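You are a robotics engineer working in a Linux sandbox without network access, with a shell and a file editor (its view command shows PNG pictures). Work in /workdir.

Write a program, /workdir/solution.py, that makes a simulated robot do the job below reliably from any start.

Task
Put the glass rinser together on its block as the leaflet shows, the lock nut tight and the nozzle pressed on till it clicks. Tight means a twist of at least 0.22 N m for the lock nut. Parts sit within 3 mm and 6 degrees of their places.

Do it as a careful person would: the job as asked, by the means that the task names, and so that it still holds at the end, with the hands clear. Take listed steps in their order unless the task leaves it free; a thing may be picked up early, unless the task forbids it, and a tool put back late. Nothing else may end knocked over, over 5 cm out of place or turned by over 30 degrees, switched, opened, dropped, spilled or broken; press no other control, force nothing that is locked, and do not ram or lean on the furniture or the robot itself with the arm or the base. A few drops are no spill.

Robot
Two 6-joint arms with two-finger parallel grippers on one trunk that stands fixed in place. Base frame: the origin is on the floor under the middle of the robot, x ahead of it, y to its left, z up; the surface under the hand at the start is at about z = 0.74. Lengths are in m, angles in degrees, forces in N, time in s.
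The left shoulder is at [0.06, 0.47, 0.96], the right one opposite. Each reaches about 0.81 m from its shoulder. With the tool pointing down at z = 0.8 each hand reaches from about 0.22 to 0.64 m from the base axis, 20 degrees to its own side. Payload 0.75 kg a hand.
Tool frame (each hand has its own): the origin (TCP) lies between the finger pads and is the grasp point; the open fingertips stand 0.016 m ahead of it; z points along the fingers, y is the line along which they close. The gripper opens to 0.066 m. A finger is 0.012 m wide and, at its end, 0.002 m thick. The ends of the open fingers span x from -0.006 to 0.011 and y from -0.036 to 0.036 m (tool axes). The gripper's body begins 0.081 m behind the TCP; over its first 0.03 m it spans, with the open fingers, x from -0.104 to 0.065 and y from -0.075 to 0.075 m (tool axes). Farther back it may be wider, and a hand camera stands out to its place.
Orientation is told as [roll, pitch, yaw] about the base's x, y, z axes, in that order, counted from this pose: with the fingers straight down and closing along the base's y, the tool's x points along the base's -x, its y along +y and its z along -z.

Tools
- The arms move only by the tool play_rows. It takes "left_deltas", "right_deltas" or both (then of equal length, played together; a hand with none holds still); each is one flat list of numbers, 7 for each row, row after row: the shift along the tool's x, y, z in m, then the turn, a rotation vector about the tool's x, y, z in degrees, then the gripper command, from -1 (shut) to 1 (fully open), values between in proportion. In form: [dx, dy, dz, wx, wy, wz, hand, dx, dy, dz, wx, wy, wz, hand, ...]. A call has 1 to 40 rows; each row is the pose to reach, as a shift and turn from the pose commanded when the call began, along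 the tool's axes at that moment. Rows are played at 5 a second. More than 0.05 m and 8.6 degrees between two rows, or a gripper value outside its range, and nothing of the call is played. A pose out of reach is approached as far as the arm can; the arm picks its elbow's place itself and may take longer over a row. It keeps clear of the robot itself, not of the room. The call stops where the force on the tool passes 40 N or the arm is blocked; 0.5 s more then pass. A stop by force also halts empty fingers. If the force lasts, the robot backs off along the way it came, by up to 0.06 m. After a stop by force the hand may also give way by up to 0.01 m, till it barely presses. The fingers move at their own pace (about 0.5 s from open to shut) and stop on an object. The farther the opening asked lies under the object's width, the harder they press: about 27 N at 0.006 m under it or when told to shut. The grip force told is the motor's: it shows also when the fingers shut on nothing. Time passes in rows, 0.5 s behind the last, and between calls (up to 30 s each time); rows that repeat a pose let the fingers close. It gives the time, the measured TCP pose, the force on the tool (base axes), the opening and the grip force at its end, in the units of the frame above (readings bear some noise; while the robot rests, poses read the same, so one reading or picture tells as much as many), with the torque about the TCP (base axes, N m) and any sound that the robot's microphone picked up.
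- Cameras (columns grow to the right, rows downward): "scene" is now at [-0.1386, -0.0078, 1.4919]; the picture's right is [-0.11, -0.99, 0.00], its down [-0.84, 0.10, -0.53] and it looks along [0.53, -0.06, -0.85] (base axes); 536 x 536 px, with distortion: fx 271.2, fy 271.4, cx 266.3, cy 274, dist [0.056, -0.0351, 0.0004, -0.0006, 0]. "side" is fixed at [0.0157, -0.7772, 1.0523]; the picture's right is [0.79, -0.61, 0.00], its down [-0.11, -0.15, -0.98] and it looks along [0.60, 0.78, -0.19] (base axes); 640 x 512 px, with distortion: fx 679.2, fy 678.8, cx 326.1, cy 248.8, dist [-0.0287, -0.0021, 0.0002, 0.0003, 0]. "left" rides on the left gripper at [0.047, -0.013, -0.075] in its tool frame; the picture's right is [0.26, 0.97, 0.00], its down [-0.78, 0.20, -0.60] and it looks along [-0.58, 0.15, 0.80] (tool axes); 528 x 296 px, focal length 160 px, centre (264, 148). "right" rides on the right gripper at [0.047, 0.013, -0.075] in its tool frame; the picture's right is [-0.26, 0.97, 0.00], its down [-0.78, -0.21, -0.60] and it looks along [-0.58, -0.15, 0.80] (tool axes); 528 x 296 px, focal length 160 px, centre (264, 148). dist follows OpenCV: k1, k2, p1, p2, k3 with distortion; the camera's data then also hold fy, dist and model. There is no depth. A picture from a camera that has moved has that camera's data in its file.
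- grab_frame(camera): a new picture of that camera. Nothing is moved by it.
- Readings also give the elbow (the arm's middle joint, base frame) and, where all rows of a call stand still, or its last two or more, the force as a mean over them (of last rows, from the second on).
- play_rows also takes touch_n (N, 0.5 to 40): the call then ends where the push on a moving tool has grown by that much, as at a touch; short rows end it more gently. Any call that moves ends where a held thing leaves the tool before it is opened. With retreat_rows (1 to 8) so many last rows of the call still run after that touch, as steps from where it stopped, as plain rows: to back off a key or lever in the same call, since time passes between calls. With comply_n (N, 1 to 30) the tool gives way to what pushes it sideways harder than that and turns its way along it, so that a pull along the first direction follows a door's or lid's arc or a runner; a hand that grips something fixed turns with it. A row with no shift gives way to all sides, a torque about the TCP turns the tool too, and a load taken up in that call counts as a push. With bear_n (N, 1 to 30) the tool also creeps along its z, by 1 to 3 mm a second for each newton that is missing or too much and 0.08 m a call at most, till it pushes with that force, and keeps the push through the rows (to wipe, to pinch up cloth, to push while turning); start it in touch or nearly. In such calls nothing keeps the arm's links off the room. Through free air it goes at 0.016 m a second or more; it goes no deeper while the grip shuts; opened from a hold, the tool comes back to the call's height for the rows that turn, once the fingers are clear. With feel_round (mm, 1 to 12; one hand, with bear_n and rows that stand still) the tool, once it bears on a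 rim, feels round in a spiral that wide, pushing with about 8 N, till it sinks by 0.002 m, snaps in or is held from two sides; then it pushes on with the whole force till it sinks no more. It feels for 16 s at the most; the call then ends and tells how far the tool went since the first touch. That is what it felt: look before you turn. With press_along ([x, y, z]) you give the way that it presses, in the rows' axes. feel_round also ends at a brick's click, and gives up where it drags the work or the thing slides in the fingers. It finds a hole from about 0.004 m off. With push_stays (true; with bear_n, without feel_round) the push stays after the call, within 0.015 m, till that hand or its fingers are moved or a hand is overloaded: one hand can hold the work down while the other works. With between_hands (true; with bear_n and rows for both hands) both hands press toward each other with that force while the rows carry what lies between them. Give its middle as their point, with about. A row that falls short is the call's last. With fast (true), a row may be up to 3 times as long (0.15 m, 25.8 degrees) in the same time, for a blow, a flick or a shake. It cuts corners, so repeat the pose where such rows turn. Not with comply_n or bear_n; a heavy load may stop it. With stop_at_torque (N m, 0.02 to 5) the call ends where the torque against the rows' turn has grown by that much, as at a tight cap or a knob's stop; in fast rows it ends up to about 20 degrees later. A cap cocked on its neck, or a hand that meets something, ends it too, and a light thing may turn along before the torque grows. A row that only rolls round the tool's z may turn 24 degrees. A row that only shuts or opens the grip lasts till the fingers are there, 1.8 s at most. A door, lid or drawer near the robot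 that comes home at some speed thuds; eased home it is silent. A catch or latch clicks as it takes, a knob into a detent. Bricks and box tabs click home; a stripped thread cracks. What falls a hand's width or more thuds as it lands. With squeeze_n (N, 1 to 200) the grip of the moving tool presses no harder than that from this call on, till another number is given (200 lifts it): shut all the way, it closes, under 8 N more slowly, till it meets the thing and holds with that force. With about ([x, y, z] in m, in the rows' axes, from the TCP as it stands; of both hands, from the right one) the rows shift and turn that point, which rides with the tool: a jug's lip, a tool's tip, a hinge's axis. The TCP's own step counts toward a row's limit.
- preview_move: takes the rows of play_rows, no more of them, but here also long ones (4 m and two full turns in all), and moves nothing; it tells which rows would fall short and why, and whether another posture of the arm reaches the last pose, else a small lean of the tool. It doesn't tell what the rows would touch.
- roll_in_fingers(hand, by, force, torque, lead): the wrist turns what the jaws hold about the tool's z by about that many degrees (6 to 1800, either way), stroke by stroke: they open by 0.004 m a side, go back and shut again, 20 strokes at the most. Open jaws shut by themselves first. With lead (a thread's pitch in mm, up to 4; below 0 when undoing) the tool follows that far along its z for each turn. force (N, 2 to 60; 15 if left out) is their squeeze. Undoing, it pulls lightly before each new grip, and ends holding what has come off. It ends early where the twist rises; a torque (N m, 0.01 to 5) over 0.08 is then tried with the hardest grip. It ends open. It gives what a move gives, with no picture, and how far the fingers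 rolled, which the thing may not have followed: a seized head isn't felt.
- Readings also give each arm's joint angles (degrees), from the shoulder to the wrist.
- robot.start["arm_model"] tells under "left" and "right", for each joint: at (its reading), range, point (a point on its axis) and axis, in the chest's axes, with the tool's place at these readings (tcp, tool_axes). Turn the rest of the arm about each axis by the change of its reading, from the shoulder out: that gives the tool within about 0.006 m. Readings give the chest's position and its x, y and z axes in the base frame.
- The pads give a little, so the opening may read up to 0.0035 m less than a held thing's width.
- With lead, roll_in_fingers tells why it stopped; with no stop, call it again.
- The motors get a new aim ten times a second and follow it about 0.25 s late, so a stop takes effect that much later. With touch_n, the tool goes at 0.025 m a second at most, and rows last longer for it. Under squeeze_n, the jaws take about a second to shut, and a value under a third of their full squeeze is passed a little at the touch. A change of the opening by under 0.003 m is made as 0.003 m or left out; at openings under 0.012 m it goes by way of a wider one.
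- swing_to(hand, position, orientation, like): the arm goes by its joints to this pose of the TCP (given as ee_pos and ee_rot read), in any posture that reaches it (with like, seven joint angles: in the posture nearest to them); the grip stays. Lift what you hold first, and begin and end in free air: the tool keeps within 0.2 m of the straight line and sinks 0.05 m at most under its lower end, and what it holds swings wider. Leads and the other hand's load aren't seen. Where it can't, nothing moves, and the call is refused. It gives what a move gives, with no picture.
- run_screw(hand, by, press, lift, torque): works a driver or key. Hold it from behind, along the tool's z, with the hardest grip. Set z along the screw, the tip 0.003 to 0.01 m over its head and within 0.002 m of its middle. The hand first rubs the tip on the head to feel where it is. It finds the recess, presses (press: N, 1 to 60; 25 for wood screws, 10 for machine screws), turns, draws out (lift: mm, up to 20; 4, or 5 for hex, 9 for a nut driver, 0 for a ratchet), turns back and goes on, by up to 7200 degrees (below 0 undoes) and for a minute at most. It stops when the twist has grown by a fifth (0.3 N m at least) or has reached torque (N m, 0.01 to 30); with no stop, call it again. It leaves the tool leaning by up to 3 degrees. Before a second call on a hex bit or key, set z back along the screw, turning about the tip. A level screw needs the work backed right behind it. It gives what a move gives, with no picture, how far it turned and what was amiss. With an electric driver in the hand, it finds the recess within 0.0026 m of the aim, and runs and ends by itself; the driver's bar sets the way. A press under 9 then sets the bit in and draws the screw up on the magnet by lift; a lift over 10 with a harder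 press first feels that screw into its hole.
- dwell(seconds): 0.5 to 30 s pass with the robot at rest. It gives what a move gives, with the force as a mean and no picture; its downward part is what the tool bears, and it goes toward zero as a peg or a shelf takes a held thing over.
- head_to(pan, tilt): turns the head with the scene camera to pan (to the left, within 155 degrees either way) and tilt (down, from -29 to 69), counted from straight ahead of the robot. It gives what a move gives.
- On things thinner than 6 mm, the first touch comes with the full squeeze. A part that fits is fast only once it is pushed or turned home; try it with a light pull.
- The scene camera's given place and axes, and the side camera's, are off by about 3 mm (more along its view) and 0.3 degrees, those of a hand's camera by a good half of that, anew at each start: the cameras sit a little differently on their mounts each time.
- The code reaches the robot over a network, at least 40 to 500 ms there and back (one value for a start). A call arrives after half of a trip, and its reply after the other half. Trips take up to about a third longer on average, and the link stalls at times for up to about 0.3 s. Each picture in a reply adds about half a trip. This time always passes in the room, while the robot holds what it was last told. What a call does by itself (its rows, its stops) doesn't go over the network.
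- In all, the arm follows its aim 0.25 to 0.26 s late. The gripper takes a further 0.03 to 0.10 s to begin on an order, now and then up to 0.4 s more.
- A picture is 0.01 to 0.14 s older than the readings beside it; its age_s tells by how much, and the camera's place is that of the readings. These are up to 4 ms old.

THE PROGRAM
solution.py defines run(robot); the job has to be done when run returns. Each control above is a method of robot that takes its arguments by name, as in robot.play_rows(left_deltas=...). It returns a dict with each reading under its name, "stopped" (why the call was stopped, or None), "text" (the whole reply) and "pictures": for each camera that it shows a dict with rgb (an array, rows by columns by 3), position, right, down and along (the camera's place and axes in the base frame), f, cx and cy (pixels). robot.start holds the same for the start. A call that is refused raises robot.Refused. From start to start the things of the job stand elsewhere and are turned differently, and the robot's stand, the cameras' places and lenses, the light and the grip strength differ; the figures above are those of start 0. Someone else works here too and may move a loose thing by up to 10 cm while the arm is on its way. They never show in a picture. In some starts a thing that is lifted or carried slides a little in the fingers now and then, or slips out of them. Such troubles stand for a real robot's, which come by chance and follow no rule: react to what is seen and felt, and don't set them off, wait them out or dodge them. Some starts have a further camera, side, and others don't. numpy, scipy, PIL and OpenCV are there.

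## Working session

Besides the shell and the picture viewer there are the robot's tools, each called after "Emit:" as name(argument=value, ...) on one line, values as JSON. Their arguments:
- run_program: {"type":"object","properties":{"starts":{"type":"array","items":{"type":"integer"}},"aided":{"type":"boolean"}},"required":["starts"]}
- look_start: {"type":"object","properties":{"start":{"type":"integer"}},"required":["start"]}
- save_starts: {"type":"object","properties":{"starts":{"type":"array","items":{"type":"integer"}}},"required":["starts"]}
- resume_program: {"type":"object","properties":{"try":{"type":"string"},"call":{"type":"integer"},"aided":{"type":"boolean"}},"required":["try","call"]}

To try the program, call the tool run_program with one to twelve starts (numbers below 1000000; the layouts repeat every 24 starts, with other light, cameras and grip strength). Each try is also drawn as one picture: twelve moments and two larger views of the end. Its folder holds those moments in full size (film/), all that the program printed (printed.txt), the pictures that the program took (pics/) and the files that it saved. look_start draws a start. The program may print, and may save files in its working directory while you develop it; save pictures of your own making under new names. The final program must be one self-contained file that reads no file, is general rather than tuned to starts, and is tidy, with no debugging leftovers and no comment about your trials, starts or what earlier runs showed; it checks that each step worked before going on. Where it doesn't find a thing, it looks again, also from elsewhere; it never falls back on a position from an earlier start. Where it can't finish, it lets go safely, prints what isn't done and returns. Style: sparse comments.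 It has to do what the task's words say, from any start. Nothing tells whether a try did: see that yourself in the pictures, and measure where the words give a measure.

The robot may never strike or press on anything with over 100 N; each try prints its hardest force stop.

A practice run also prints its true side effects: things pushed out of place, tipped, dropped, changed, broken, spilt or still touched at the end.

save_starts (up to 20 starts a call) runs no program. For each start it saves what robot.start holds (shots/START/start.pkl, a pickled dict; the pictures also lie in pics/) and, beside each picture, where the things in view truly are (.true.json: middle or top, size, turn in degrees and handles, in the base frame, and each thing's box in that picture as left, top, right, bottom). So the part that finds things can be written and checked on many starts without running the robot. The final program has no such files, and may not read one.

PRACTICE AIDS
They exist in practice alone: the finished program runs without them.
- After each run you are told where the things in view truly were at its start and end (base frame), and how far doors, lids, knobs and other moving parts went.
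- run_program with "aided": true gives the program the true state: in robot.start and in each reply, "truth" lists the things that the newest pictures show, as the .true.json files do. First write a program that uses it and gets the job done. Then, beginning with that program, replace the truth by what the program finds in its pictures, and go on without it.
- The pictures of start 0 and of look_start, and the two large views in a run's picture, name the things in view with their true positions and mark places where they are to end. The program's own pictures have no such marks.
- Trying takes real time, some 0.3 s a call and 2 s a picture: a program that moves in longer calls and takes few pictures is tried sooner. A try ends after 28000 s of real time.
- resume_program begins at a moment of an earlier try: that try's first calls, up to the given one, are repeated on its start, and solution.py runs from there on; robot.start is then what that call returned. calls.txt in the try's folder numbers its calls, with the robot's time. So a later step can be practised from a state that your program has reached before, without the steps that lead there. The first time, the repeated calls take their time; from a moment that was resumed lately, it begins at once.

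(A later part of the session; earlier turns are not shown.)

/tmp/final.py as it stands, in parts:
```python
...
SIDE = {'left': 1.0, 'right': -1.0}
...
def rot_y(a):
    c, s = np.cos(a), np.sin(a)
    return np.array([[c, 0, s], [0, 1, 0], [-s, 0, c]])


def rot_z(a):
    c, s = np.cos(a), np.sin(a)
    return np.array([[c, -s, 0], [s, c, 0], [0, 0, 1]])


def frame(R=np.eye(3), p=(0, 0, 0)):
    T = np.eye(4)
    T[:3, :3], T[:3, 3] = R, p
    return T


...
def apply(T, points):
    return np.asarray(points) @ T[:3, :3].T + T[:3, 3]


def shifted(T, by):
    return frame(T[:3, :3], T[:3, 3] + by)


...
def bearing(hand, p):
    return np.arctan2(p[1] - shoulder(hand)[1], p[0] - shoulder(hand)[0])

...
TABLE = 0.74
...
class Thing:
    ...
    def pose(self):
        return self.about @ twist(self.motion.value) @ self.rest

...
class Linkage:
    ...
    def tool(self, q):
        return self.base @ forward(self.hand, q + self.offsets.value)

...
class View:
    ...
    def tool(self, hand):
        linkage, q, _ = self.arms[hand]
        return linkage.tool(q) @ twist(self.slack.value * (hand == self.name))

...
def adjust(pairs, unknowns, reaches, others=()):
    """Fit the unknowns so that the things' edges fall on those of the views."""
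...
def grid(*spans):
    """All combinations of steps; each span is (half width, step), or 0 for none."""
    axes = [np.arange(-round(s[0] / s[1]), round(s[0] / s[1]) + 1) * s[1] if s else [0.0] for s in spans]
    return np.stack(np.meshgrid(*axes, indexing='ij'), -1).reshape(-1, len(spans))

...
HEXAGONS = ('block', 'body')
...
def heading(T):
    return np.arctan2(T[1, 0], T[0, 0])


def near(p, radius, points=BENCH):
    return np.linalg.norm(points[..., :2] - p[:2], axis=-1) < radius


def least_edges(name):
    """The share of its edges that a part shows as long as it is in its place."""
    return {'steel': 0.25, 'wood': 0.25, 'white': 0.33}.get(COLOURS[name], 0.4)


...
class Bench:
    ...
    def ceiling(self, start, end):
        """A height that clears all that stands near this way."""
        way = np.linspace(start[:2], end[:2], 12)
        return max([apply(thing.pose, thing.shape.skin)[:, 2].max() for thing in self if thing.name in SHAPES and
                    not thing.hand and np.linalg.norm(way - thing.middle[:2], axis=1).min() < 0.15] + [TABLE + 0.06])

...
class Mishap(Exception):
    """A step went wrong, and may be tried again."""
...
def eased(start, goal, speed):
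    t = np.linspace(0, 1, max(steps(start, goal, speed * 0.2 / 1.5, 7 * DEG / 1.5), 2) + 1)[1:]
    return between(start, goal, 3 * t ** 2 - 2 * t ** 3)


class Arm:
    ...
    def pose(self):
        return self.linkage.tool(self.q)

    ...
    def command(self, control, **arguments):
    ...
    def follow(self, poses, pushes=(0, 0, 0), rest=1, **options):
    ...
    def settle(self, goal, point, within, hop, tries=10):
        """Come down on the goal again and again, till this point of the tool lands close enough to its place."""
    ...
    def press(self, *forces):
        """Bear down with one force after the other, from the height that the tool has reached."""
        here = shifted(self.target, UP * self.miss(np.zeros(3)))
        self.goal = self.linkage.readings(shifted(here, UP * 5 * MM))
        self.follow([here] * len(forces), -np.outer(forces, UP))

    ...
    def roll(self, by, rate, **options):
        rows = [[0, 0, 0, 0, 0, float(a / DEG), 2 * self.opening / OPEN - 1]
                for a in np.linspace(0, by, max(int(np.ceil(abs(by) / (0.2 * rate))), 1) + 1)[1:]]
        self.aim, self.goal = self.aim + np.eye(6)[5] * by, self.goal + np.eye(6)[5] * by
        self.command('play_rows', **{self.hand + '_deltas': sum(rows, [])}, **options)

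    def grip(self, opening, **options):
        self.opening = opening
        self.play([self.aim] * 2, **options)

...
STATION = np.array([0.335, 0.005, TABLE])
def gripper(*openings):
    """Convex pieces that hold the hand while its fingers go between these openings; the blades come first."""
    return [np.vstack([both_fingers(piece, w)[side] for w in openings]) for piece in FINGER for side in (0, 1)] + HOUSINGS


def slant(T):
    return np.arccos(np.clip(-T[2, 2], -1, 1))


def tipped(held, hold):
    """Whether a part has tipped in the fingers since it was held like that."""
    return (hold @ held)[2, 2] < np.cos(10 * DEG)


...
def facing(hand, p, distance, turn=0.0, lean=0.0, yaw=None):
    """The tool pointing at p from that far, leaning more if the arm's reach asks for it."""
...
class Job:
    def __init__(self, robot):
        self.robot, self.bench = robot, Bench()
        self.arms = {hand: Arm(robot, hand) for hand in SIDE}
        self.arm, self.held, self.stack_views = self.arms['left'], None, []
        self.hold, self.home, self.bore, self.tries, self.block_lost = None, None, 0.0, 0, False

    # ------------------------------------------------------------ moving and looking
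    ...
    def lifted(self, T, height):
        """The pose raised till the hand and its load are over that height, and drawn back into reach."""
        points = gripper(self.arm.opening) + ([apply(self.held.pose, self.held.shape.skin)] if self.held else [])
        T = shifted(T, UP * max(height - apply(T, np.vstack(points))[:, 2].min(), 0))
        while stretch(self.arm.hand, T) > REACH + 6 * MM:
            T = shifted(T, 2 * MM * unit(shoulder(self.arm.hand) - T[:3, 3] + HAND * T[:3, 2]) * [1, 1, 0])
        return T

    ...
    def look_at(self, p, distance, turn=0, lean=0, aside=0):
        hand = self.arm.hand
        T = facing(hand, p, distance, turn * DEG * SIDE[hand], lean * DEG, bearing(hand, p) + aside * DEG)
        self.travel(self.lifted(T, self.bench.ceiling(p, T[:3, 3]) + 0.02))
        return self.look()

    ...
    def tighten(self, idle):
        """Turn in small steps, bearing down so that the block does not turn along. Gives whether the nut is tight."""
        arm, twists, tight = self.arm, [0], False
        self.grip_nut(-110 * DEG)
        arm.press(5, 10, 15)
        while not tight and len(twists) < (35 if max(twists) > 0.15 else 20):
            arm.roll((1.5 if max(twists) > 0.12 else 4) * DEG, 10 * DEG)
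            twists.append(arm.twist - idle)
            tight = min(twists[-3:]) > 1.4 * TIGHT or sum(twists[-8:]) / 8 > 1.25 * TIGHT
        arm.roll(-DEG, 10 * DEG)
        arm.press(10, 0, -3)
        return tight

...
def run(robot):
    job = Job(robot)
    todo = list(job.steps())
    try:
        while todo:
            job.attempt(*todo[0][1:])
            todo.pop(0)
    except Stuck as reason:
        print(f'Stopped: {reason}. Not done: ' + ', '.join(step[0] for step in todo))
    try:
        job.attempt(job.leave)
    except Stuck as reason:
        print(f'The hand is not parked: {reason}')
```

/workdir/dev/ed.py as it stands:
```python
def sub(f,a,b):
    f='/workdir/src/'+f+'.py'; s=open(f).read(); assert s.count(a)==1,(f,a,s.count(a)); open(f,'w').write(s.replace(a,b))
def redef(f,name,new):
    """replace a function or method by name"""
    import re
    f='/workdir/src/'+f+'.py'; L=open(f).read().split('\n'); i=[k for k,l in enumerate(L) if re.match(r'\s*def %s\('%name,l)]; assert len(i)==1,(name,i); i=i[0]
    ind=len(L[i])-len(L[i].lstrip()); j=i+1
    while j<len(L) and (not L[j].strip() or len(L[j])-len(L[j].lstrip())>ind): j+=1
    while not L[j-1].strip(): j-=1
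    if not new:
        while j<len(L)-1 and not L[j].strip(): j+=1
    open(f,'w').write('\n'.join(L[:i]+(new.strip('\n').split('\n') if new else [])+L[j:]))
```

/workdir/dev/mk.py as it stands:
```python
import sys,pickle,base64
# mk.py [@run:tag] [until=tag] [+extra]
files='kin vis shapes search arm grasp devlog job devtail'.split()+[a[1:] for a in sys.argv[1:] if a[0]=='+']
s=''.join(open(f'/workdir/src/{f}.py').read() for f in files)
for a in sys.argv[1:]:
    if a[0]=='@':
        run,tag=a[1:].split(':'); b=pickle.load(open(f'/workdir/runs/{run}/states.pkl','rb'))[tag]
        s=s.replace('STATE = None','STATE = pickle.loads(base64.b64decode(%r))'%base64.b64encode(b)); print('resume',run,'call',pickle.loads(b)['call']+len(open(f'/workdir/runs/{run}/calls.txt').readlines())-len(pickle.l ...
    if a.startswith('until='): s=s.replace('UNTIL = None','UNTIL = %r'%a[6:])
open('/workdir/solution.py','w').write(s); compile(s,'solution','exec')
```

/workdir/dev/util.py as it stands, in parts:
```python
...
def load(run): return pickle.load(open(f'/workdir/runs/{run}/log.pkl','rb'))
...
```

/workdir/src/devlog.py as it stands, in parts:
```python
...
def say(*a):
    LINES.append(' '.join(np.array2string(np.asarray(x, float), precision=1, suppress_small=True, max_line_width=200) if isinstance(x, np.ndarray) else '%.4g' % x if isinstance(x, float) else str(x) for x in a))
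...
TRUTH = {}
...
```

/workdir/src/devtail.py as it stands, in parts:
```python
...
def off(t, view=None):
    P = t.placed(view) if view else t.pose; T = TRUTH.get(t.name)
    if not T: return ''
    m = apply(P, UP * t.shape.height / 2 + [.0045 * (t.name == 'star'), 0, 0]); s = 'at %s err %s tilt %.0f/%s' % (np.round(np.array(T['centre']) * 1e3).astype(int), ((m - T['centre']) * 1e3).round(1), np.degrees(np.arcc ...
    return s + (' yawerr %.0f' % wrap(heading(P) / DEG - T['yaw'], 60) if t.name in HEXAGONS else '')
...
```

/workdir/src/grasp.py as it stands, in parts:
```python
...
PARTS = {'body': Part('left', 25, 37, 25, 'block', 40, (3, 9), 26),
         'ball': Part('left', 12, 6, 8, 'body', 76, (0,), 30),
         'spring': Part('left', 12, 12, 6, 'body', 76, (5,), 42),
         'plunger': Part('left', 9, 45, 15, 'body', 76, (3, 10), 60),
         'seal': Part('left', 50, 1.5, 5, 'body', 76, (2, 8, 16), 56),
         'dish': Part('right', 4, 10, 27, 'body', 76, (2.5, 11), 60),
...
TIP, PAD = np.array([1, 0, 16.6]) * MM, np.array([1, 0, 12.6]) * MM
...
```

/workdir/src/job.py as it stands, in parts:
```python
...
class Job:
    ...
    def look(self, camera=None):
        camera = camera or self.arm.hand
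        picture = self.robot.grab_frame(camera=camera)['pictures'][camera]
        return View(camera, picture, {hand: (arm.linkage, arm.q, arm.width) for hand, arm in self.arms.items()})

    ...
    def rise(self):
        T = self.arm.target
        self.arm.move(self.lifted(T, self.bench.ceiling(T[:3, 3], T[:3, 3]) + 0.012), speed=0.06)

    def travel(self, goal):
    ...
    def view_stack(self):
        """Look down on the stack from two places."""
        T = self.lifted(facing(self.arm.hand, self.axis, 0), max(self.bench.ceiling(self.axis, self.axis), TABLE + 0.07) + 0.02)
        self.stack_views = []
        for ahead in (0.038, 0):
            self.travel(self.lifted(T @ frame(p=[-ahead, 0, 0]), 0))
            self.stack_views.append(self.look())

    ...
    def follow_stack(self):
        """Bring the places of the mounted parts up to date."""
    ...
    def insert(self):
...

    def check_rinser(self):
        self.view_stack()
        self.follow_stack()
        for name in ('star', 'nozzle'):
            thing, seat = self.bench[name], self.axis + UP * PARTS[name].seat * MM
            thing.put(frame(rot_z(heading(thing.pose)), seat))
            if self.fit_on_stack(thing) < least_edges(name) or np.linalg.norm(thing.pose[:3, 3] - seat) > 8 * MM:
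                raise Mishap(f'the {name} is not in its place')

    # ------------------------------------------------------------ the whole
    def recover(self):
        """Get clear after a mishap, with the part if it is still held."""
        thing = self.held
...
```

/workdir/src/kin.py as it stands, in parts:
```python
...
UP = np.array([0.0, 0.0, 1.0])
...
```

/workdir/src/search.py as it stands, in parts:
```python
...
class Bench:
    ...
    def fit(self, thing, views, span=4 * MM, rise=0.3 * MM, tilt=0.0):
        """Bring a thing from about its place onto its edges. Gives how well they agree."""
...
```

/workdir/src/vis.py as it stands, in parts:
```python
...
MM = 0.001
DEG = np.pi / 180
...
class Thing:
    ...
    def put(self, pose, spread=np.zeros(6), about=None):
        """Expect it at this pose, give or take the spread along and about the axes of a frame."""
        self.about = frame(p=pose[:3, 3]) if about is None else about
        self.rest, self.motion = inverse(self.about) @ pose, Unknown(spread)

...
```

View /workdir/runs/054_start148/film.png

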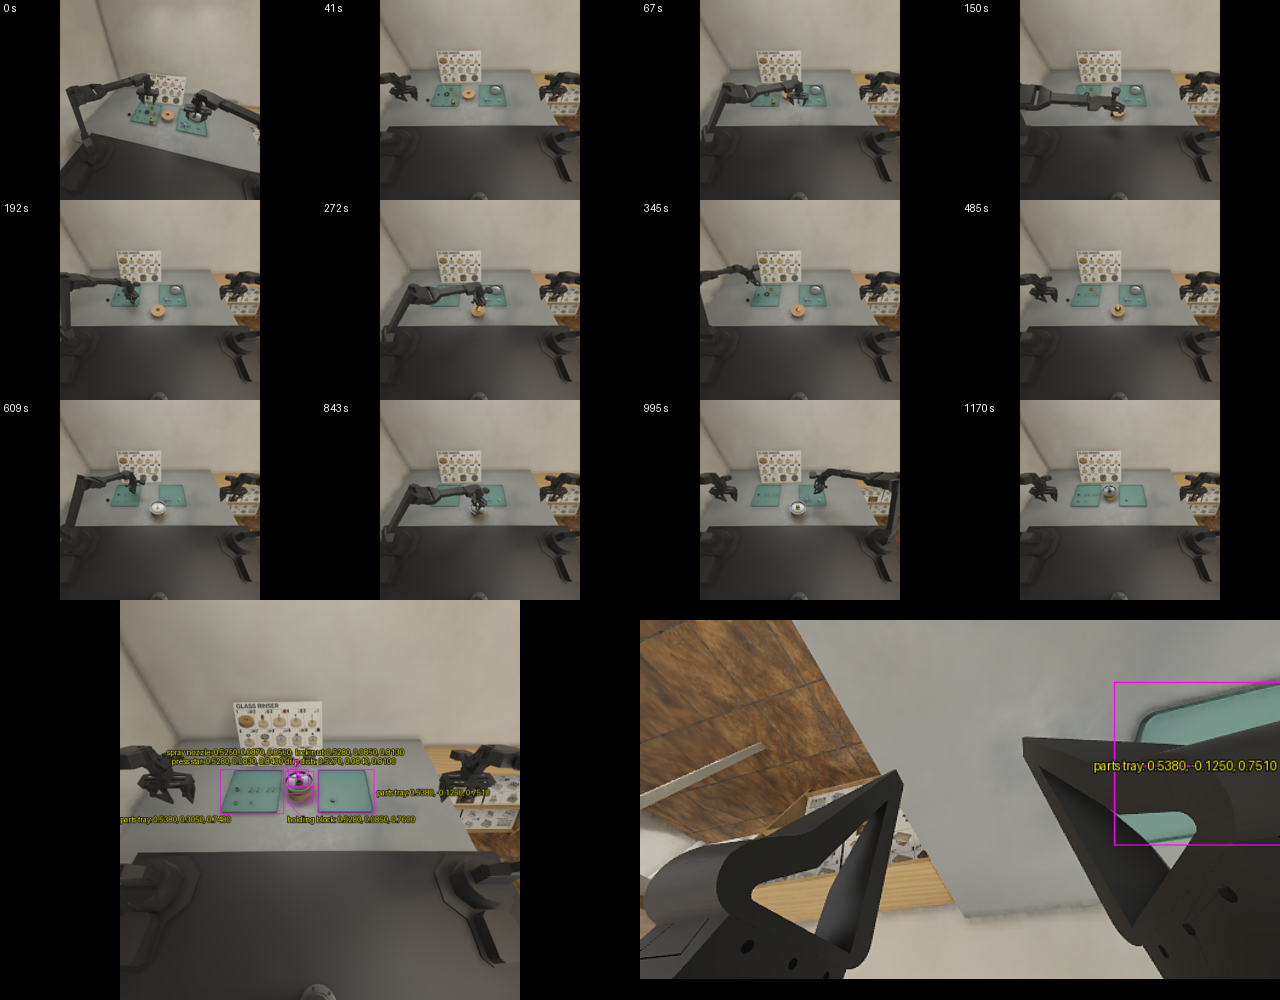

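```bash
cd /workdir; for d in runs/0{28,40,45,50}_*; do n=$(grep -c "^  lean" $d/dev.txt 2>/dev/null); if [ "${n:-0}" -gt 1 ]; then echo $d; grep "^  lean" $d/dev.txt | sed -e 's/\[[0-9]*, [0-9]*\] //g' | cut -c1-230; fi; done | head -30; cd dev; cat > offs.py <<'E'
from util import *
R=[]
for d in sorted(glob.glob('/workdir/runs/0%s_start*'%sys.argv[1])):
    log=load(os.path.basename(d)); rows=[]
    for n,k,r,note in log:
        if note.get('tag','').startswith(('check','put_the')) and 'truth' in r:
            T={t['name']:t for t in r['truth']}
            if all(x in T for x in ('spray nozzle','lock nut','drip dish','plunger')):
                ax=np.mean([T[x]['centre'] for x in ('lock nut','valve body') if x in T],0)
                rows.append([*(np.array(T['spray nozzle']['centre'])-ax)[:2]*1e3,T['spray nozzle']['tilt'],T['plunger']['tilt']])
    if rows:
        rows=np.array(rows); R.append([np.hypot(*rows[-1,:2]),*rows[-1,2:]])
        if len(sys.argv)>2: print(os.path.basename(d),' '.join('(%.0f,%.0f)t%d'%tuple(x[:3]) for x in rows[::2]))
R=np.array(R); print(len(R),R.mean(0),R.std(0),np.sort(R[:,0]).round(1))
E
python3 offs.py '5[0124]'; python3 offs.py 54 v; python3 - <<'E'
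import sys; sys.path.insert(0,'/workdir/dev')
from util import *
log=load('054_start148')
for e in log[::-1]:
    if e[0]=='grab_frame':
        for t in e[2]['truth']:
            if t['name'] in ('spray nozzle','plunger','lock nut'): print(t)
        break
E
```

```text
runs/028_start72
  lean [-2.9 -0.3] <nut [345, 5, 813] t0 y-123.0> <boot [346, 5, 827] t0 y-22.0> <plunger [346, 5, 827] t3 y-18.0> <star [349, 2, 839] t3 y-48.0> <nozzle [469, -325, 756] t0 y-92.0>
  lean [-3.  -1.8] <nut [345, 5, 813] t0 y-123.0> <boot [346, 4, 827] t0 y-23.0> <plunger [345, 4, 827] t3 y-15.0> <star [349, 1, 839] t3 y-46.0> <nozzle [469, -325, 756] t0 y-92.0>
  lean [-3.7 -2.8] <nut [345, 5, 813] t0 y-123.0> <boot [346, 4, 827] t0 y-24.0> <plunger [345, 4, 827] t3 y-66.0> <star [345, -1, 839] t3 y-99.0> <nozzle [469, -325, 756] t0 y-92.0>
runs/028_start81
  lean [-0.2 -3.1] <nut [347, 9, 813] t0 y-98.0> <boot [347, 9, 824] t0 y153.0> <plunger [348, 8, 827] t2 y88.0> <star [345, 6, 840] t2 y-145.0> <nozzle [348, 7, 856] t2 y-55.0>
  lean [ 1.8 -1.9] <nut [347, 9, 813] t0 y-98.0> <boot [348, 8, 824] t0 y154.0> <plunger [348, 8, 827] t3 y86.0> <star [346, 6, 840] t3 y-148.0> <nozzle [349, 7, 856] t2 y-57.0>
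  lean [-0.  -3.4] <nut [347, 9, 813] t0 y-98.0> <boot [348, 8, 824] t0 y154.0> <plunger [348, 8, 827] t3 y85.0> <star [346, 6, 840] t3 y-149.0> <nozzle [349, 7, 856] t2 y-58.0>
runs/040_start85
  lean [-1.4 -1.8] <nut [346, 5, 813] t0 y-157.0> <boot [345, 5, 824] t1 y23.0> <plunger [345, 5, 827] t3 y-69.0> <star [345, 0, 839] t3 y-81.0> <nozzle [344, 3, 856] t4 y-48.0>
  lean [-1.3 -2.3] <nut [346, 5, 813] t0 y-157.0> <boot [345, 5, 824] t2 y23.0> <plunger [345, 5, 827] t3 y-69.0> <star [346, 0, 839] t3 y-81.0> <nozzle [345, 3, 856] t4 y-48.0>
  lean [ 0.9 -2. ] <nut [346, 5, 813] t0 y-157.0> <boot [346, 5, 824] t2 y23.0> <plunger [346, 5, 827] t4 y-67.0> <star [347, 0, 839] t4 y-79.0> <nozzle [347, 3, 856] t4 y-47.0>
runs/040_start88
  lean [-2.8 -2.1] <nut [344, 6, 813] t0 y117.0> <boot [342, 5, 827] t0 y94.0> <plunger [343, 5, 827] t3 y120.0> <star [343, 1, 839] t3 y-64.0> <nozzle [341, 4, 856] t3 y-59.0>
  lean [-5.6 -2.6] <nut [344, 6, 813] t0 y117.0> <boot [343, 5, 827] t0 y94.0> <plunger [343, 5, 827] t3 y119.0> <star [344, 1, 839] t3 y-65.0> <nozzle [342, 3, 856] t3 y-60.0>
  lean [-3.3 -5.2] <nut [344, 6, 813] t0 y117.0> <boot [343, 6, 827] t0 y95.0> <plunger [342, 5, 827] t3 y115.0> <star [342, 2, 839] t3 y-69.0> <nozzle [341, 5, 856] t3 y-64.0>
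43 [2.956  3.3023 3.2093] [0.4385 0.6301 0.5523] [2.  2.  2.  2.2 2.2 2.2 2.2 2.8 2.8 2.8 2.8 2.8 2.8 2.8 2.8 3.  3.  3.  3.  3.  3.  3.  3.  3.2 3.2 3.2 3.2 3.2 3.2 3.2 3.2 3.2 3.2 3.2 3.2 3.2 3.2 3.2 3.2 3.6 3.6 3.6 4.1]
054_start133 (-3,1)t4 (-3,0)t4 (-3,0)t4 (-3,0)t4 (-3,0)t4 (-3,0)t4 (-3,0)t4 (-3,0)t4 (-3,0)t4 (-3,0)t4 (-3,0)t4
054_start136 (-3,-1)t4 (-3,-1)t4 (-3,-1)t4 (-3,-1)t4 (-3,-1)t4 (-3,-1)t4 (-3,-1)t4 (-3,-1)t4 (-3,-1)t4 (-3,-1)t4
054_start137 (-2,0)t2 (-3,2)t4 (-3,2)t4 (-3,2)t4 (-3,2)t4 (-3,1)t3 (-3,1)t3 (-3,1)t3 (-3,1)t3 (-3,1)t3 (-3,1)t3
054_start138 (-2,2)t3 (-1,2)t3 (-1,2)t3 (-1,2)t3 (-1,2)t3 (-1,3)t3 (-1,3)t3 (-1,3)t3 (-1,3)t3 (-1,3)t3
054_start139 (-3,-1)t3 (-3,-1)t3 (-3,-1)t3 (-3,-1)t3 (-3,-1)t3 (-3,-1)t3 (-3,-1)t3 (-3,-1)t3 (-3,-1)t3 (-3,-1)t3
054_start144 (1,2)t3 (1,2)t3 (1,2)t3 (1,2)t3 (1,2)t3 (1,3)t3 (1,3)t3 (1,3)t3 (1,3)t3 (1,3)t3 (1,3)t3
054_start145 (-2,-2)t3 (-1,-3)t3 (-1,-3)t3 (-1,-3)t3 (-2,-2)t3 (-2,-2)t3 (-2,-2)t3 (-2,-2)t3 (-2,-2)t3 (-2,-2)t3
054_start146 (-1,-2)t3 (-2,-2)t4 (-2,-2)t4 (-2,-2)t4 (-2,-2)t4 (-2,-2)t4 (-2,-2)t4 (-2,-2)t4 (-2,-2)t4 (-2,-2)t4
054_start147 (3,1)t3 (3,1)t4 (3,1)t4 (3,1)t4 (3,1)t4 (3,1)t4 (3,1)t4 (3,1)t4 (3,1)t4 (3,1)t4 (3,1)t4 (3,1)t4 (3,1)t4 (3,1)t4 (3,1)t4 (3,1)t4
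054_start148 (-3,1)t3 (-3,2)t4 (-3,2)t4 (-3,2)t4 (-3,2)t4 (-3,2)t4 (-3,2)t4 (-3,2)t4 (-3,2)t4 (-3,2)t4
054_start149 (-1,-3)t3 (1,-3)t3 (1,-3)t3 (1,-3)t3 (1,-3)t3 (1,-3)t3 (1,-3)t3 (1,-3)t3 (1,-3)t3 (1,-3)t3
11 [3.1271 3.4545 3.4545] [0.1982 0.4979 0.4979] [2.8 2.8 3.  3.2 3.2 3.2 3.2 3.2 3.2 3.2 3.6]
{'name': 'plunger', 'centre': [0.527, 0.086, 0.827], 'size': [0.014, 0.014, 0.054], 'yaw': 135.0, 'tilt': 4, 'foot_top_z': [0.799, 0.854]}
{'name': 'lock nut', 'centre': [0.528, 0.085, 0.813], 'size': [0.038, 0.036, 0.012], 'yaw': 5.0, 'tilt': 0, 'foot_top_z': [0.807, 0.819]}
{'name': 'spray nozzle', 'centre': [0.525, 0.087, 0.856], 'size': [0.017, 0.017, 0.024], 'yaw': -58.0, 'tilt': 4, 'foot_top_z': [0.843, 0.869]}
```

```bash
cd /workdir/src; cat > /tmp/e6.py <<'E'
exec(open('../dev/ed.py').read())
redef('job','check_rinser','''
    def check_rinser(self):
        self.view_stack()
        self.follow_stack()
        for name in ('star', 'nozzle'):
            thing = self.bench[name]
            thing.put(frame(rot_z(heading(thing.pose)), self.axis + UP * PARTS[name].seat * MM))
            edges = self.bench.fit(thing, self.stack_views, 5 * MM, MM, 4 * DEG)
            say('  check', name, edges, off(thing))  # dev
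            if edges < 0.38:
                raise Mishap(f'the {name} is not in its place')
''')
E
python3 /tmp/e6.py; cat > exp25.py <<'E'
def _rel(s, tag):
    s.look(); T = TRUTH; ax = np.array(T['nut']['centre'])
    say('REL', tag, s.arm.reply['time_s'], *[(n, ((np.array(T[n]['centre']) - ax) * 1e3).round().astype(int).tolist(), T[n]['tilt'], T[n]['yaw']) for n in ('nozzle', 'plunger', 'boot')])
def _chk(s):
    s.view_stack(); s.follow_stack(); arm = s.arm; _rel(s, 'start')
    for rep in range(2):
        for aside in (-45, 45):
            p = s.axis + UP * 0.114
            T = facing(arm.hand, p, PAD[2], yaw=bearing(arm.hand, p) + aside * DEG)
            arm.opening = 0.032
            s.travel(shifted(T, UP * 0.01))
            arm.settle(T, PAD, 0.5 * MM, UP * 0.008)
            arm.grip(0, squeeze_n=5); _rel(s, 'pinched %d slant %d' % (aside, slant(T) / DEG))
            arm.grip(0.032); _rel(s, 'open')
            s.rise(); _rel(s, 'risen')
        for k in range(3):
            arm.command('dwell', seconds=10); _rel(s, 'dwell')
    raise SystemExit
Job.check_rinser = _chk
E
python3 ../dev/mk.py @054_start148:check_the_rinser +exp25
```

```text
resume 054_start148 call 550
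```

Emit:
resume_program(try="054_start148", call=550, aided=true)

```text
start 148: the program ran to its end; ended at 1320 s after 69 calls; force stops 0; side effects: none; picture: runs/055_start148/film.png
truly, at the start (base frame, m): holding block middle [0.529, 0.097, 0.76], turned 100.0 degrees; valve body middle [0.439, 0.231, 0.769], turned -18.0 degrees; valve ball middle [0.417, 0.315, 0.75], turned 58.0 degrees; valve spring middle [0.498, 0.405, 0.753], turned -155.0 degrees; plunger middle [0.611, 0.34, 0.771], turned -175.0 degrees; rubber seal middle [0.538, 0.307, 0.755], turned -90.0 degrees; drip dish middle [0.593, -0.165, 0.754], turned -90.0 degrees; fibre washer middle [0.538, 0.229, 0.754], turned -90.0 degrees; rubber boot middle [0.472, 0.468, 0.748], turned -173.0 degrees; press star middle [0.472, -0.073, 0.76], turned -90.0 degrees; lock nut middle [0.608, 0.277, 0.75], turned 61.0 degrees; spray nozzle middle [0.463, -0.185, 0.756], turned -90.0 degrees; parts tray middle [0.538, 0.305, 0.748], turned -90.0 degrees; parts tray middle [0.538, -0.125, 0.751], turned -90.0 degrees; glass rinser leaflet middle [0.811, 0.186, 0.873], turned -88.0 degrees
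truly, at the end (base frame, m): holding block middle [0.528, 0.085, 0.76], turned 101.0 degrees; valve body middle [0.528, 0.085, 0.791], turned -79.0 degrees; valve ball middle [0.528, 0.084, 0.776], turned -19.0 degrees; valve spring middle [0.528, 0.085, 0.791], turned -169.0 degrees; plunger middle [0.526, 0.085, 0.827], turned 132.0 degrees; rubber seal middle [0.527, 0.085, 0.798], turned -155.0 degrees; drip dish middle [0.527, 0.084, 0.81], turned -37.0 degrees; fibre washer middle [0.527, 0.085, 0.805], turned -68.0 degrees; rubber boot middle [0.527, 0.085, 0.827], turned 135.0 degrees; press star middle [0.527, 0.082, 0.84], turned -65.0 degrees; lock nut middle [0.528, 0.085, 0.813], turned 5.0 degrees; spray nozzle middle [0.525, 0.085, 0.856], turned -62.0 degrees; parts tray middle [0.538, -0.125, 0.751], turned -90.0 degrees; parts tray middle [0.538, 0.305, 0.748], turned -90.0 degrees; glass rinser leaflet middle [0.811, 0.186, 0.873], turned -88.0 degrees
```

```bash
cd /workdir/runs; d=$(ls -d 055*); grep -E "REL|stack dish|settle|Error|MB" $d/dev.txt | cut -c1-190
```

```text
  stack dish 0.7591 at [527  84 810] err [2.8 0.4 0. ] tilt 0/0
REL start 1160 ('nozzle', [-3, 2, 43], 4, -58.0) ('plunger', [-1, 1, 14], 4, 135.0) ('boot', [-1, 0, 14], 0, 134.0)
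    settle [1.1 0.2 2.3] trim [ 0.   0.4 -0.4]
    settle [ 0.4  1.7 -0.6] trim [-0.2 -0.5 -0.1]
    settle [-1.7  1.3 -3.5] trim [ 0.7 -1.2  1.4]
    settle [ 0.6 -0.   2.4] trim [ 0.4 -1.1  0.2]
    settle [-0.  -0.4 -3.1] trim [ 0.4 -0.9  1.7]
    settle [-0.3 -1.2  0.6] trim [ 0.5 -0.3  1.4]
    settle [ 0.5  1.  -1.1] trim [ 0.3 -0.8  2. ]
    settle [-0.5  0.7  0.9] trim [ 0.5 -1.2  1.5]
    settle [ 0.8 -0.2  1.4] trim [ 0.1 -1.1  0.8]
REL pinched -45 slant 14 1188 ('nozzle', [-3, 2, 43], 4, -58.0) ('plunger', [-2, 0, 14], 4, 135.0) ('boot', [-1, 0, 14], 0, 134.0)
REL open 1189 ('nozzle', [-3, 2, 43], 4, -58.0) ('plunger', [-2, 0, 14], 4, 135.0) ('boot', [-1, 0, 14], 0, 134.0)
REL risen 1191 ('nozzle', [-3, 2, 43], 4, -58.0) ('plunger', [-2, 0, 14], 4, 135.0) ('boot', [-1, 0, 14], 0, 134.0)
    settle [-1.3 -0.4 -2.4] trim [ 0.8 -0.9  2. ]
    settle [ 2.4 -0.7  1.2] trim [-0.5 -0.5  1.5]
    settle [-0.  -0.5  2.5] trim [-0.4 -0.3  0.2]
    settle [-0.8 -0.9 -2.9] trim [-0.1  0.2  1.7]
    settle [0.2 0.6 0.9] trim [-0.2 -0.1  1.2]
    settle [-2.4  0.5 -2.4] trim [ 1.1 -0.3  2.4]
    settle [1.2 0.2 2.6] trim [ 0.5 -0.5  1.1]
    settle [ 0.1 -0.4  1.6] trim [ 0.4 -0.3  0.3]
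REL pinched 45 slant 14 1216 ('nozzle', [-1, -2, 43], 1, -65.0) ('plunger', [0, -1, 14], 2, 129.0) ('boot', [-1, -1, 14], 0, 134.0)
REL open 1217 ('nozzle', [-3, 0, 43], 3, -64.0) ('plunger', [-1, 0, 14], 3, 129.0) ('boot', [-1, -1, 14], 0, 134.0)
REL risen 1219 ('nozzle', [-3, 0, 43], 3, -64.0) ('plunger', [-1, 0, 14], 3, 129.0) ('boot', [-1, -1, 14], 0, 134.0)
REL dwell 1229 ('nozzle', [-3, 0, 43], 3, -64.0) ('plunger', [-1, 0, 14], 3, 129.0) ('boot', [-1, -1, 14], 0, 134.0)
REL dwell 1240 ('nozzle', [-3, 0, 43], 3, -64.0) ('plunger', [-1, 0, 14], 3, 129.0) ('boot', [-1, -1, 14], 0, 134.0)
REL dwell 1251 ('nozzle', [-3, 0, 43], 3, -64.0) ('plunger', [-1, 0, 14], 3, 129.0) ('boot', [-1, -1, 14], 0, 134.0)
    settle [-0.   0.3  0.4] trim [ 0.4 -0.4  0.2]
REL pinched -45 slant 14 1261 ('nozzle', [-2, 1, 43], 3, -64.0) ('plunger', [-1, 0, 14], 3, 129.0) ('boot', [-1, 0, 14], 0, 135.0)
REL open 1262 ('nozzle', [-2, 2, 43], 3, -64.0) ('plunger', [-1, 1, 14], 3, 130.0) ('boot', [-1, 0, 14], 0, 134.0)
REL risen 1264 ('nozzle', [-2, 2, 43], 3, -63.0) ('plunger', [-1, 1, 14], 3, 130.0) ('boot', [-1, 0, 14], 0, 134.0)
    settle [-0.2 -1.2 -2.7] trim [0.5 0.2 1.5]
    settle [-0.  -0.6  3.3] trim [0.6 0.4 0. ]
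    settle [0.6 0.1 1. ] trim [ 0.3  0.4 -0.5]
    settle [-0.7 -0.4 -0.5] trim [ 0.6  0.6 -0.2]
    settle [ 0.3  0.8 -1.8] trim [0.5 0.2 0.7]
    settle [-0.1  0.   0.3] trim [0.5 0.2 0.6]
REL pinched 45 slant 14 1284 ('nozzle', [-3, -1, 43], 2, -62.0) ('plunger', [-1, -1, 14], 3, 131.0) ('boot', [-1, -1, 14], 0, 135.0)
REL open 1286 ('nozzle', [-3, 0, 43], 3, -62.0) ('plunger', [-2, 0, 14], 3, 132.0) ('boot', [-1, 0, 14], 0, 135.0)
REL risen 1288 ('nozzle', [-3, 0, 43], 3, -62.0) ('plunger', [-2, 0, 14], 3, 132.0) ('boot', [-1, 0, 14], 0, 135.0)
REL dwell 1298 ('nozzle', [-3, 0, 43], 3, -62.0) ('plunger', [-2, 0, 14], 3, 132.0) ('boot', [-1, 0, 14], 0, 135.0)
REL dwell 1309 ('nozzle', [-3, 0, 43], 3, -62.0) ('plunger', [-2, 0, 14], 3, 132.0) ('boot', [-1, 0, 14], 0, 135.0)
REL dwell 1320 ('nozzle', [-3, 0, 43], 3, -62.0) ('plunger', [-2, 0, 14], 3, 132.0) ('boot', [-1, 0, 14], 0, 135.0)
MB 114 wall 179 sim 1319.8
```

```bash
cd /workdir; ls runs | tail -3; grep -n "def check_rinser" -A 11 src/job.py; grep -n "def sweep" -A 15 src/vis.py | head -18; python3 dev/final.py /tmp/final.py; awk 'length>125 {print NR": "$0}' /tmp/final.py
```

```text
054_start148
054_start149
055_start148
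622:    def check_rinser(self):
623-        self.view_stack()
624-        self.follow_stack()
625-        for name in ('star', 'nozzle'):
626-            thing = self.bench[name]
627-            thing.put(frame(rot_z(heading(thing.pose)), self.axis + UP * PARTS[name].seat * MM))
628-            edges = self.bench.fit(thing, self.stack_views, 5 * MM, MM, 4 * DEG)
629-            say('  check', name, edges, off(thing))  # dev
630-            if edges < 0.38:
631-                raise Mishap(f'the {name} is not in its place')
632-
633-    # ------------------------------------------------------------ the whole
331:def sweep(thing, views, moves, others=()):
332-    """How strong the edges would be if the thing were moved by each of these small steps (in its own freedoms)."""
333-    total, count = np.zeros(len(moves)), 10
334-    for view in views:
335-        s = Sighting(view, thing, others, pitch=3.5)
336-        if len(s.uv) > 3:
337-            motions = moves @ thing.freedoms(view)[0][1]
338-            world = apply(thing.placed(view), s.points)[:, None]
339-            for batch in np.array_split(np.arange(len(moves)), len(moves) // 500 + 1):
340-                uv = view.project(world + motions[batch, :3] + np.cross(motions[batch, 3:], world))
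341-                strength = np.linalg.norm(s.slopes(uv), axis=2) * sample(view.clear, uv, cv2.INTER_NEAREST)
342-                total[batch] += (strength / (strength + 12)).sum(0)
343-            count += len(s.uv)
344-    return total / count
345-
346-
undefined mishap 1659
1693 lines; over 125: [776, 1083, 1116, 1285, 1286, 1325, 1342, 1364, 1401, 1440, 1462]
776:         adjust([(v, mark) for v in views for mark in marks], unknowns + [mark.motion for mark in marks], (2, 1.5, 1.2), marks)
1083:         way = [self.lifted(frame(arm.linkage.tool(first + s * (last - first))[:3, :3], (up + s * (over - up))[:3, 3]), height)
1116:             views += [self.look_at(bench[hand + ' tray'].pose[:3, 3] + [x, y * SIDE[hand], 0], far, turn + 7 * self.tries, lean)
1285:         thing.put(self.hold, [aside, (1.2 if dish else 0.4) * MM, slide, *np.radians(turns)], frame(rot_y(np.arctan2(down[0], down[2])), PAD))
1286:         moves = grid((2 * aside, 0.6 * MM), 0, (2 * slide, MM), (8 * DEG * dish, 0.7 * DEG), (2 * turns[1] * DEG, 2 * DEG), 0)
1325:         T = shifted(T, UP * (TABLE + MM - apply(T, np.vstack(gripper(arm.width) + [apply(thing.pose, thing.shape.skin)]))[:, 2].min()))
1342:         T = self.lifted(facing(self.arm.hand, self.axis, 0), max(self.bench.ceiling(self.axis, self.axis), TABLE + 0.07) + 0.02)
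1364:             self.block_lost = edges < least_edges(widest.name) or len(self.bench.stack) == 1 and not near(STATION, 0.02, place)
1401:                 edges = self.bench.fit(thing, self.stack_views, (6 if rise else 2.5) * MM, 1.5 * MM, 3 * DEG + askew / 4 * any(tilt))
1440:         circles = np.c_[2 * np.cos(10 * np.pi * t), 2 * np.sin(10 * np.pi * t), 6 * np.sin(4 * np.pi * t) * (self.held.name in HEXAGONS)]
1462:             if short > (4.6 if thing.name == 'nozzle' else 2.3) + 0.2 * end + 0.4 * self.tries or gently and tipped(thing.pose, hold):
```

```bash
cd /workdir/src; cat > /tmp/e7.py <<'E'
exec(open('../dev/ed.py').read())
sub('search',"""        adjust([(v, mark) for v in views for mark in marks], unknowns + [mark.motion for mark in marks],
               (24, 24, 16, 16, 12, 8, 6, 4, 3, 2), marks)""","""        pairs = list(product(views, marks))
        adjust(pairs, unknowns + [mark.motion for mark in marks], (24, 24, 16, 16, 12, 8, 6, 4, 3, 2), marks)""")
sub('search',"adjust([(v, mark) for v in views for mark in marks], unknowns +","adjust(pairs, unknowns +")
sub('job',"""        way = [self.lifted(frame(arm.linkage.tool(first + s * (last - first))[:3, :3], (up + s * (over - up))[:3, 3]), height)
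               for s in (3 * t ** 2 - 2 * t ** 3)[1:]]
        arm.follow(eased(arm.target, up, 0.15) + way + eased(over, goal, 0.1))""","""        way = [frame(arm.linkage.tool(first + s * (last - first))[:3, :3], (up + s * (over - up))[:3, 3])
               for s in (3 * t ** 2 - 2 * t ** 3)[1:]]
        arm.follow(eased(arm.target, up, 0.15) + [self.lifted(T, height) for T in way] + eased(over, goal, 0.1))""")
sub('job',"""            views += [self.look_at(bench[hand + ' tray'].pose[:3, 3] + [x, y * SIDE[hand], 0], far,""","""            tray = bench[hand + ' tray'].pose[:3, 3]
            views += [self.look_at(tray + [x, y * SIDE[hand], 0], far,""")
sub('job',"""        thing.put(self.hold, [aside, (1.2 if dish else 0.4) * MM, slide, *np.radians(turns)], frame(rot_y(np.arctan2(down[0], down[2])), PAD))
        moves = grid((2 * aside, 0.6 * MM), 0, (2 * slide, MM), (8 * DEG * dish, 0.7 * DEG), (2 * turns[1] * DEG, 2 * DEG), 0)
""","""        pads = frame(rot_y(np.arctan2(down[0], down[2])), PAD)
        thing.put(self.hold, [aside, (1.2 if dish else 0.4) * MM, slide, *np.radians(turns)], pads)
        moves = grid((2 * aside, 0.6 * MM), 0, (2 * slide, MM),
                     (8 * DEG * dish, 0.7 * DEG), (2 * turns[1] * DEG, 2 * DEG), 0)
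""")
sub('job',"""        T = shifted(T, UP * (TABLE + MM - apply(T, np.vstack(gripper(arm.width) + [apply(thing.pose, thing.shape.skin)]))[:, 2].min()))
""","""        lowest = apply(T, np.vstack(gripper(arm.width) + [apply(thing.pose, thing.shape.skin)]))[:, 2].min()
        T = shifted(T, UP * (TABLE + MM - lowest))
""")
sub('job',"""        T = self.lifted(facing(self.arm.hand, self.axis, 0), max(self.bench.ceiling(self.axis, self.axis), TABLE + 0.07) + 0.02)
""","""        height = max(self.bench.ceiling(self.axis, self.axis), TABLE + 0.07) + 0.02
        T = self.lifted(facing(self.arm.hand, self.axis, 0), height)
""")
sub('job',"""            self.block_lost = edges < least_edges(widest.name) or len(self.bench.stack) == 1 and not near(STATION, 0.02, place)
""","""            out_of_reach = self.bench.stack == ['block'] and not near(STATION, 0.02, place)
            self.block_lost = out_of_reach or edges < least_edges(widest.name)
""")
sub('job',"""                edges = self.bench.fit(thing, self.stack_views, (6 if rise else 2.5) * MM, 1.5 * MM, 3 * DEG + askew / 4 * any(tilt))
""","""                span, leeway = (6 if rise else 2.5) * MM, 3 * DEG + askew / 4 * any(tilt)
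                edges = self.bench.fit(thing, self.stack_views, span, 1.5 * MM, leeway)
""")
sub('job',"""        circles = np.c_[2 * np.cos(10 * np.pi * t), 2 * np.sin(10 * np.pi * t), 6 * np.sin(4 * np.pi * t) * (self.held.name in HEXAGONS)]
""","""        turns = 6 * np.sin(4 * np.pi * t) * (self.held.name in HEXAGONS)
        circles = np.c_[2 * np.cos(10 * np.pi * t), 2 * np.sin(10 * np.pi * t), turns]
""")
sub('job',"""            if short > (4.6 if thing.name == 'nozzle' else 2.3) + 0.2 * end + 0.4 * self.tries or gently and tipped(thing.pose, hold):
""","""            allowed = (4.6 if thing.name == 'nozzle' else 2.3) + 0.2 * end + 0.4 * self.tries
            if short > allowed or gently and tipped(thing.pose, hold):
""")
sub('job',"""        self.hold, self.home, self.bore, self.tries, self.block_lost = None, None, 0.0, 0, False
""","""        self.hold, self.home, self.block_lost = None, None, False
        self.bore, self.nut_twist, self.tries = 0.0, 0.0, 0
""")
sub('job',"""        arm.roll(-DEG, 10 * DEG)
        arm.press(10, 0, -3)""","""        self.nut_twist = np.mean(twists[-3:])
        arm.roll(-DEG, 10 * DEG)
        arm.press(10, 0, -3)""")
sub('job',"""            todo.pop(0)
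    except Stuck as reason:""","""            todo.pop(0)
        print(f'The rinser is together: the lock nut took {job.nut_twist:.2f} N m and the nozzle clicked.')
    except Exception as reason:
        say(traceback.format_exc())  # dev""")
E
python3 /tmp/e7.py; python3 ../dev/final.py; mkdir -p ../bak/056; cp *.py ../bak/056/; cp ../solution.py ../bak/056/solution_final.py; grep -n "say(\|report(\|TRUTH\|truth\|open(\|\.note\|keep(\|trial" ../solution.py; grep -c "#" ../solution.py
```

```text
undefined mishap 1670
1705 lines; over 125: []
29
```

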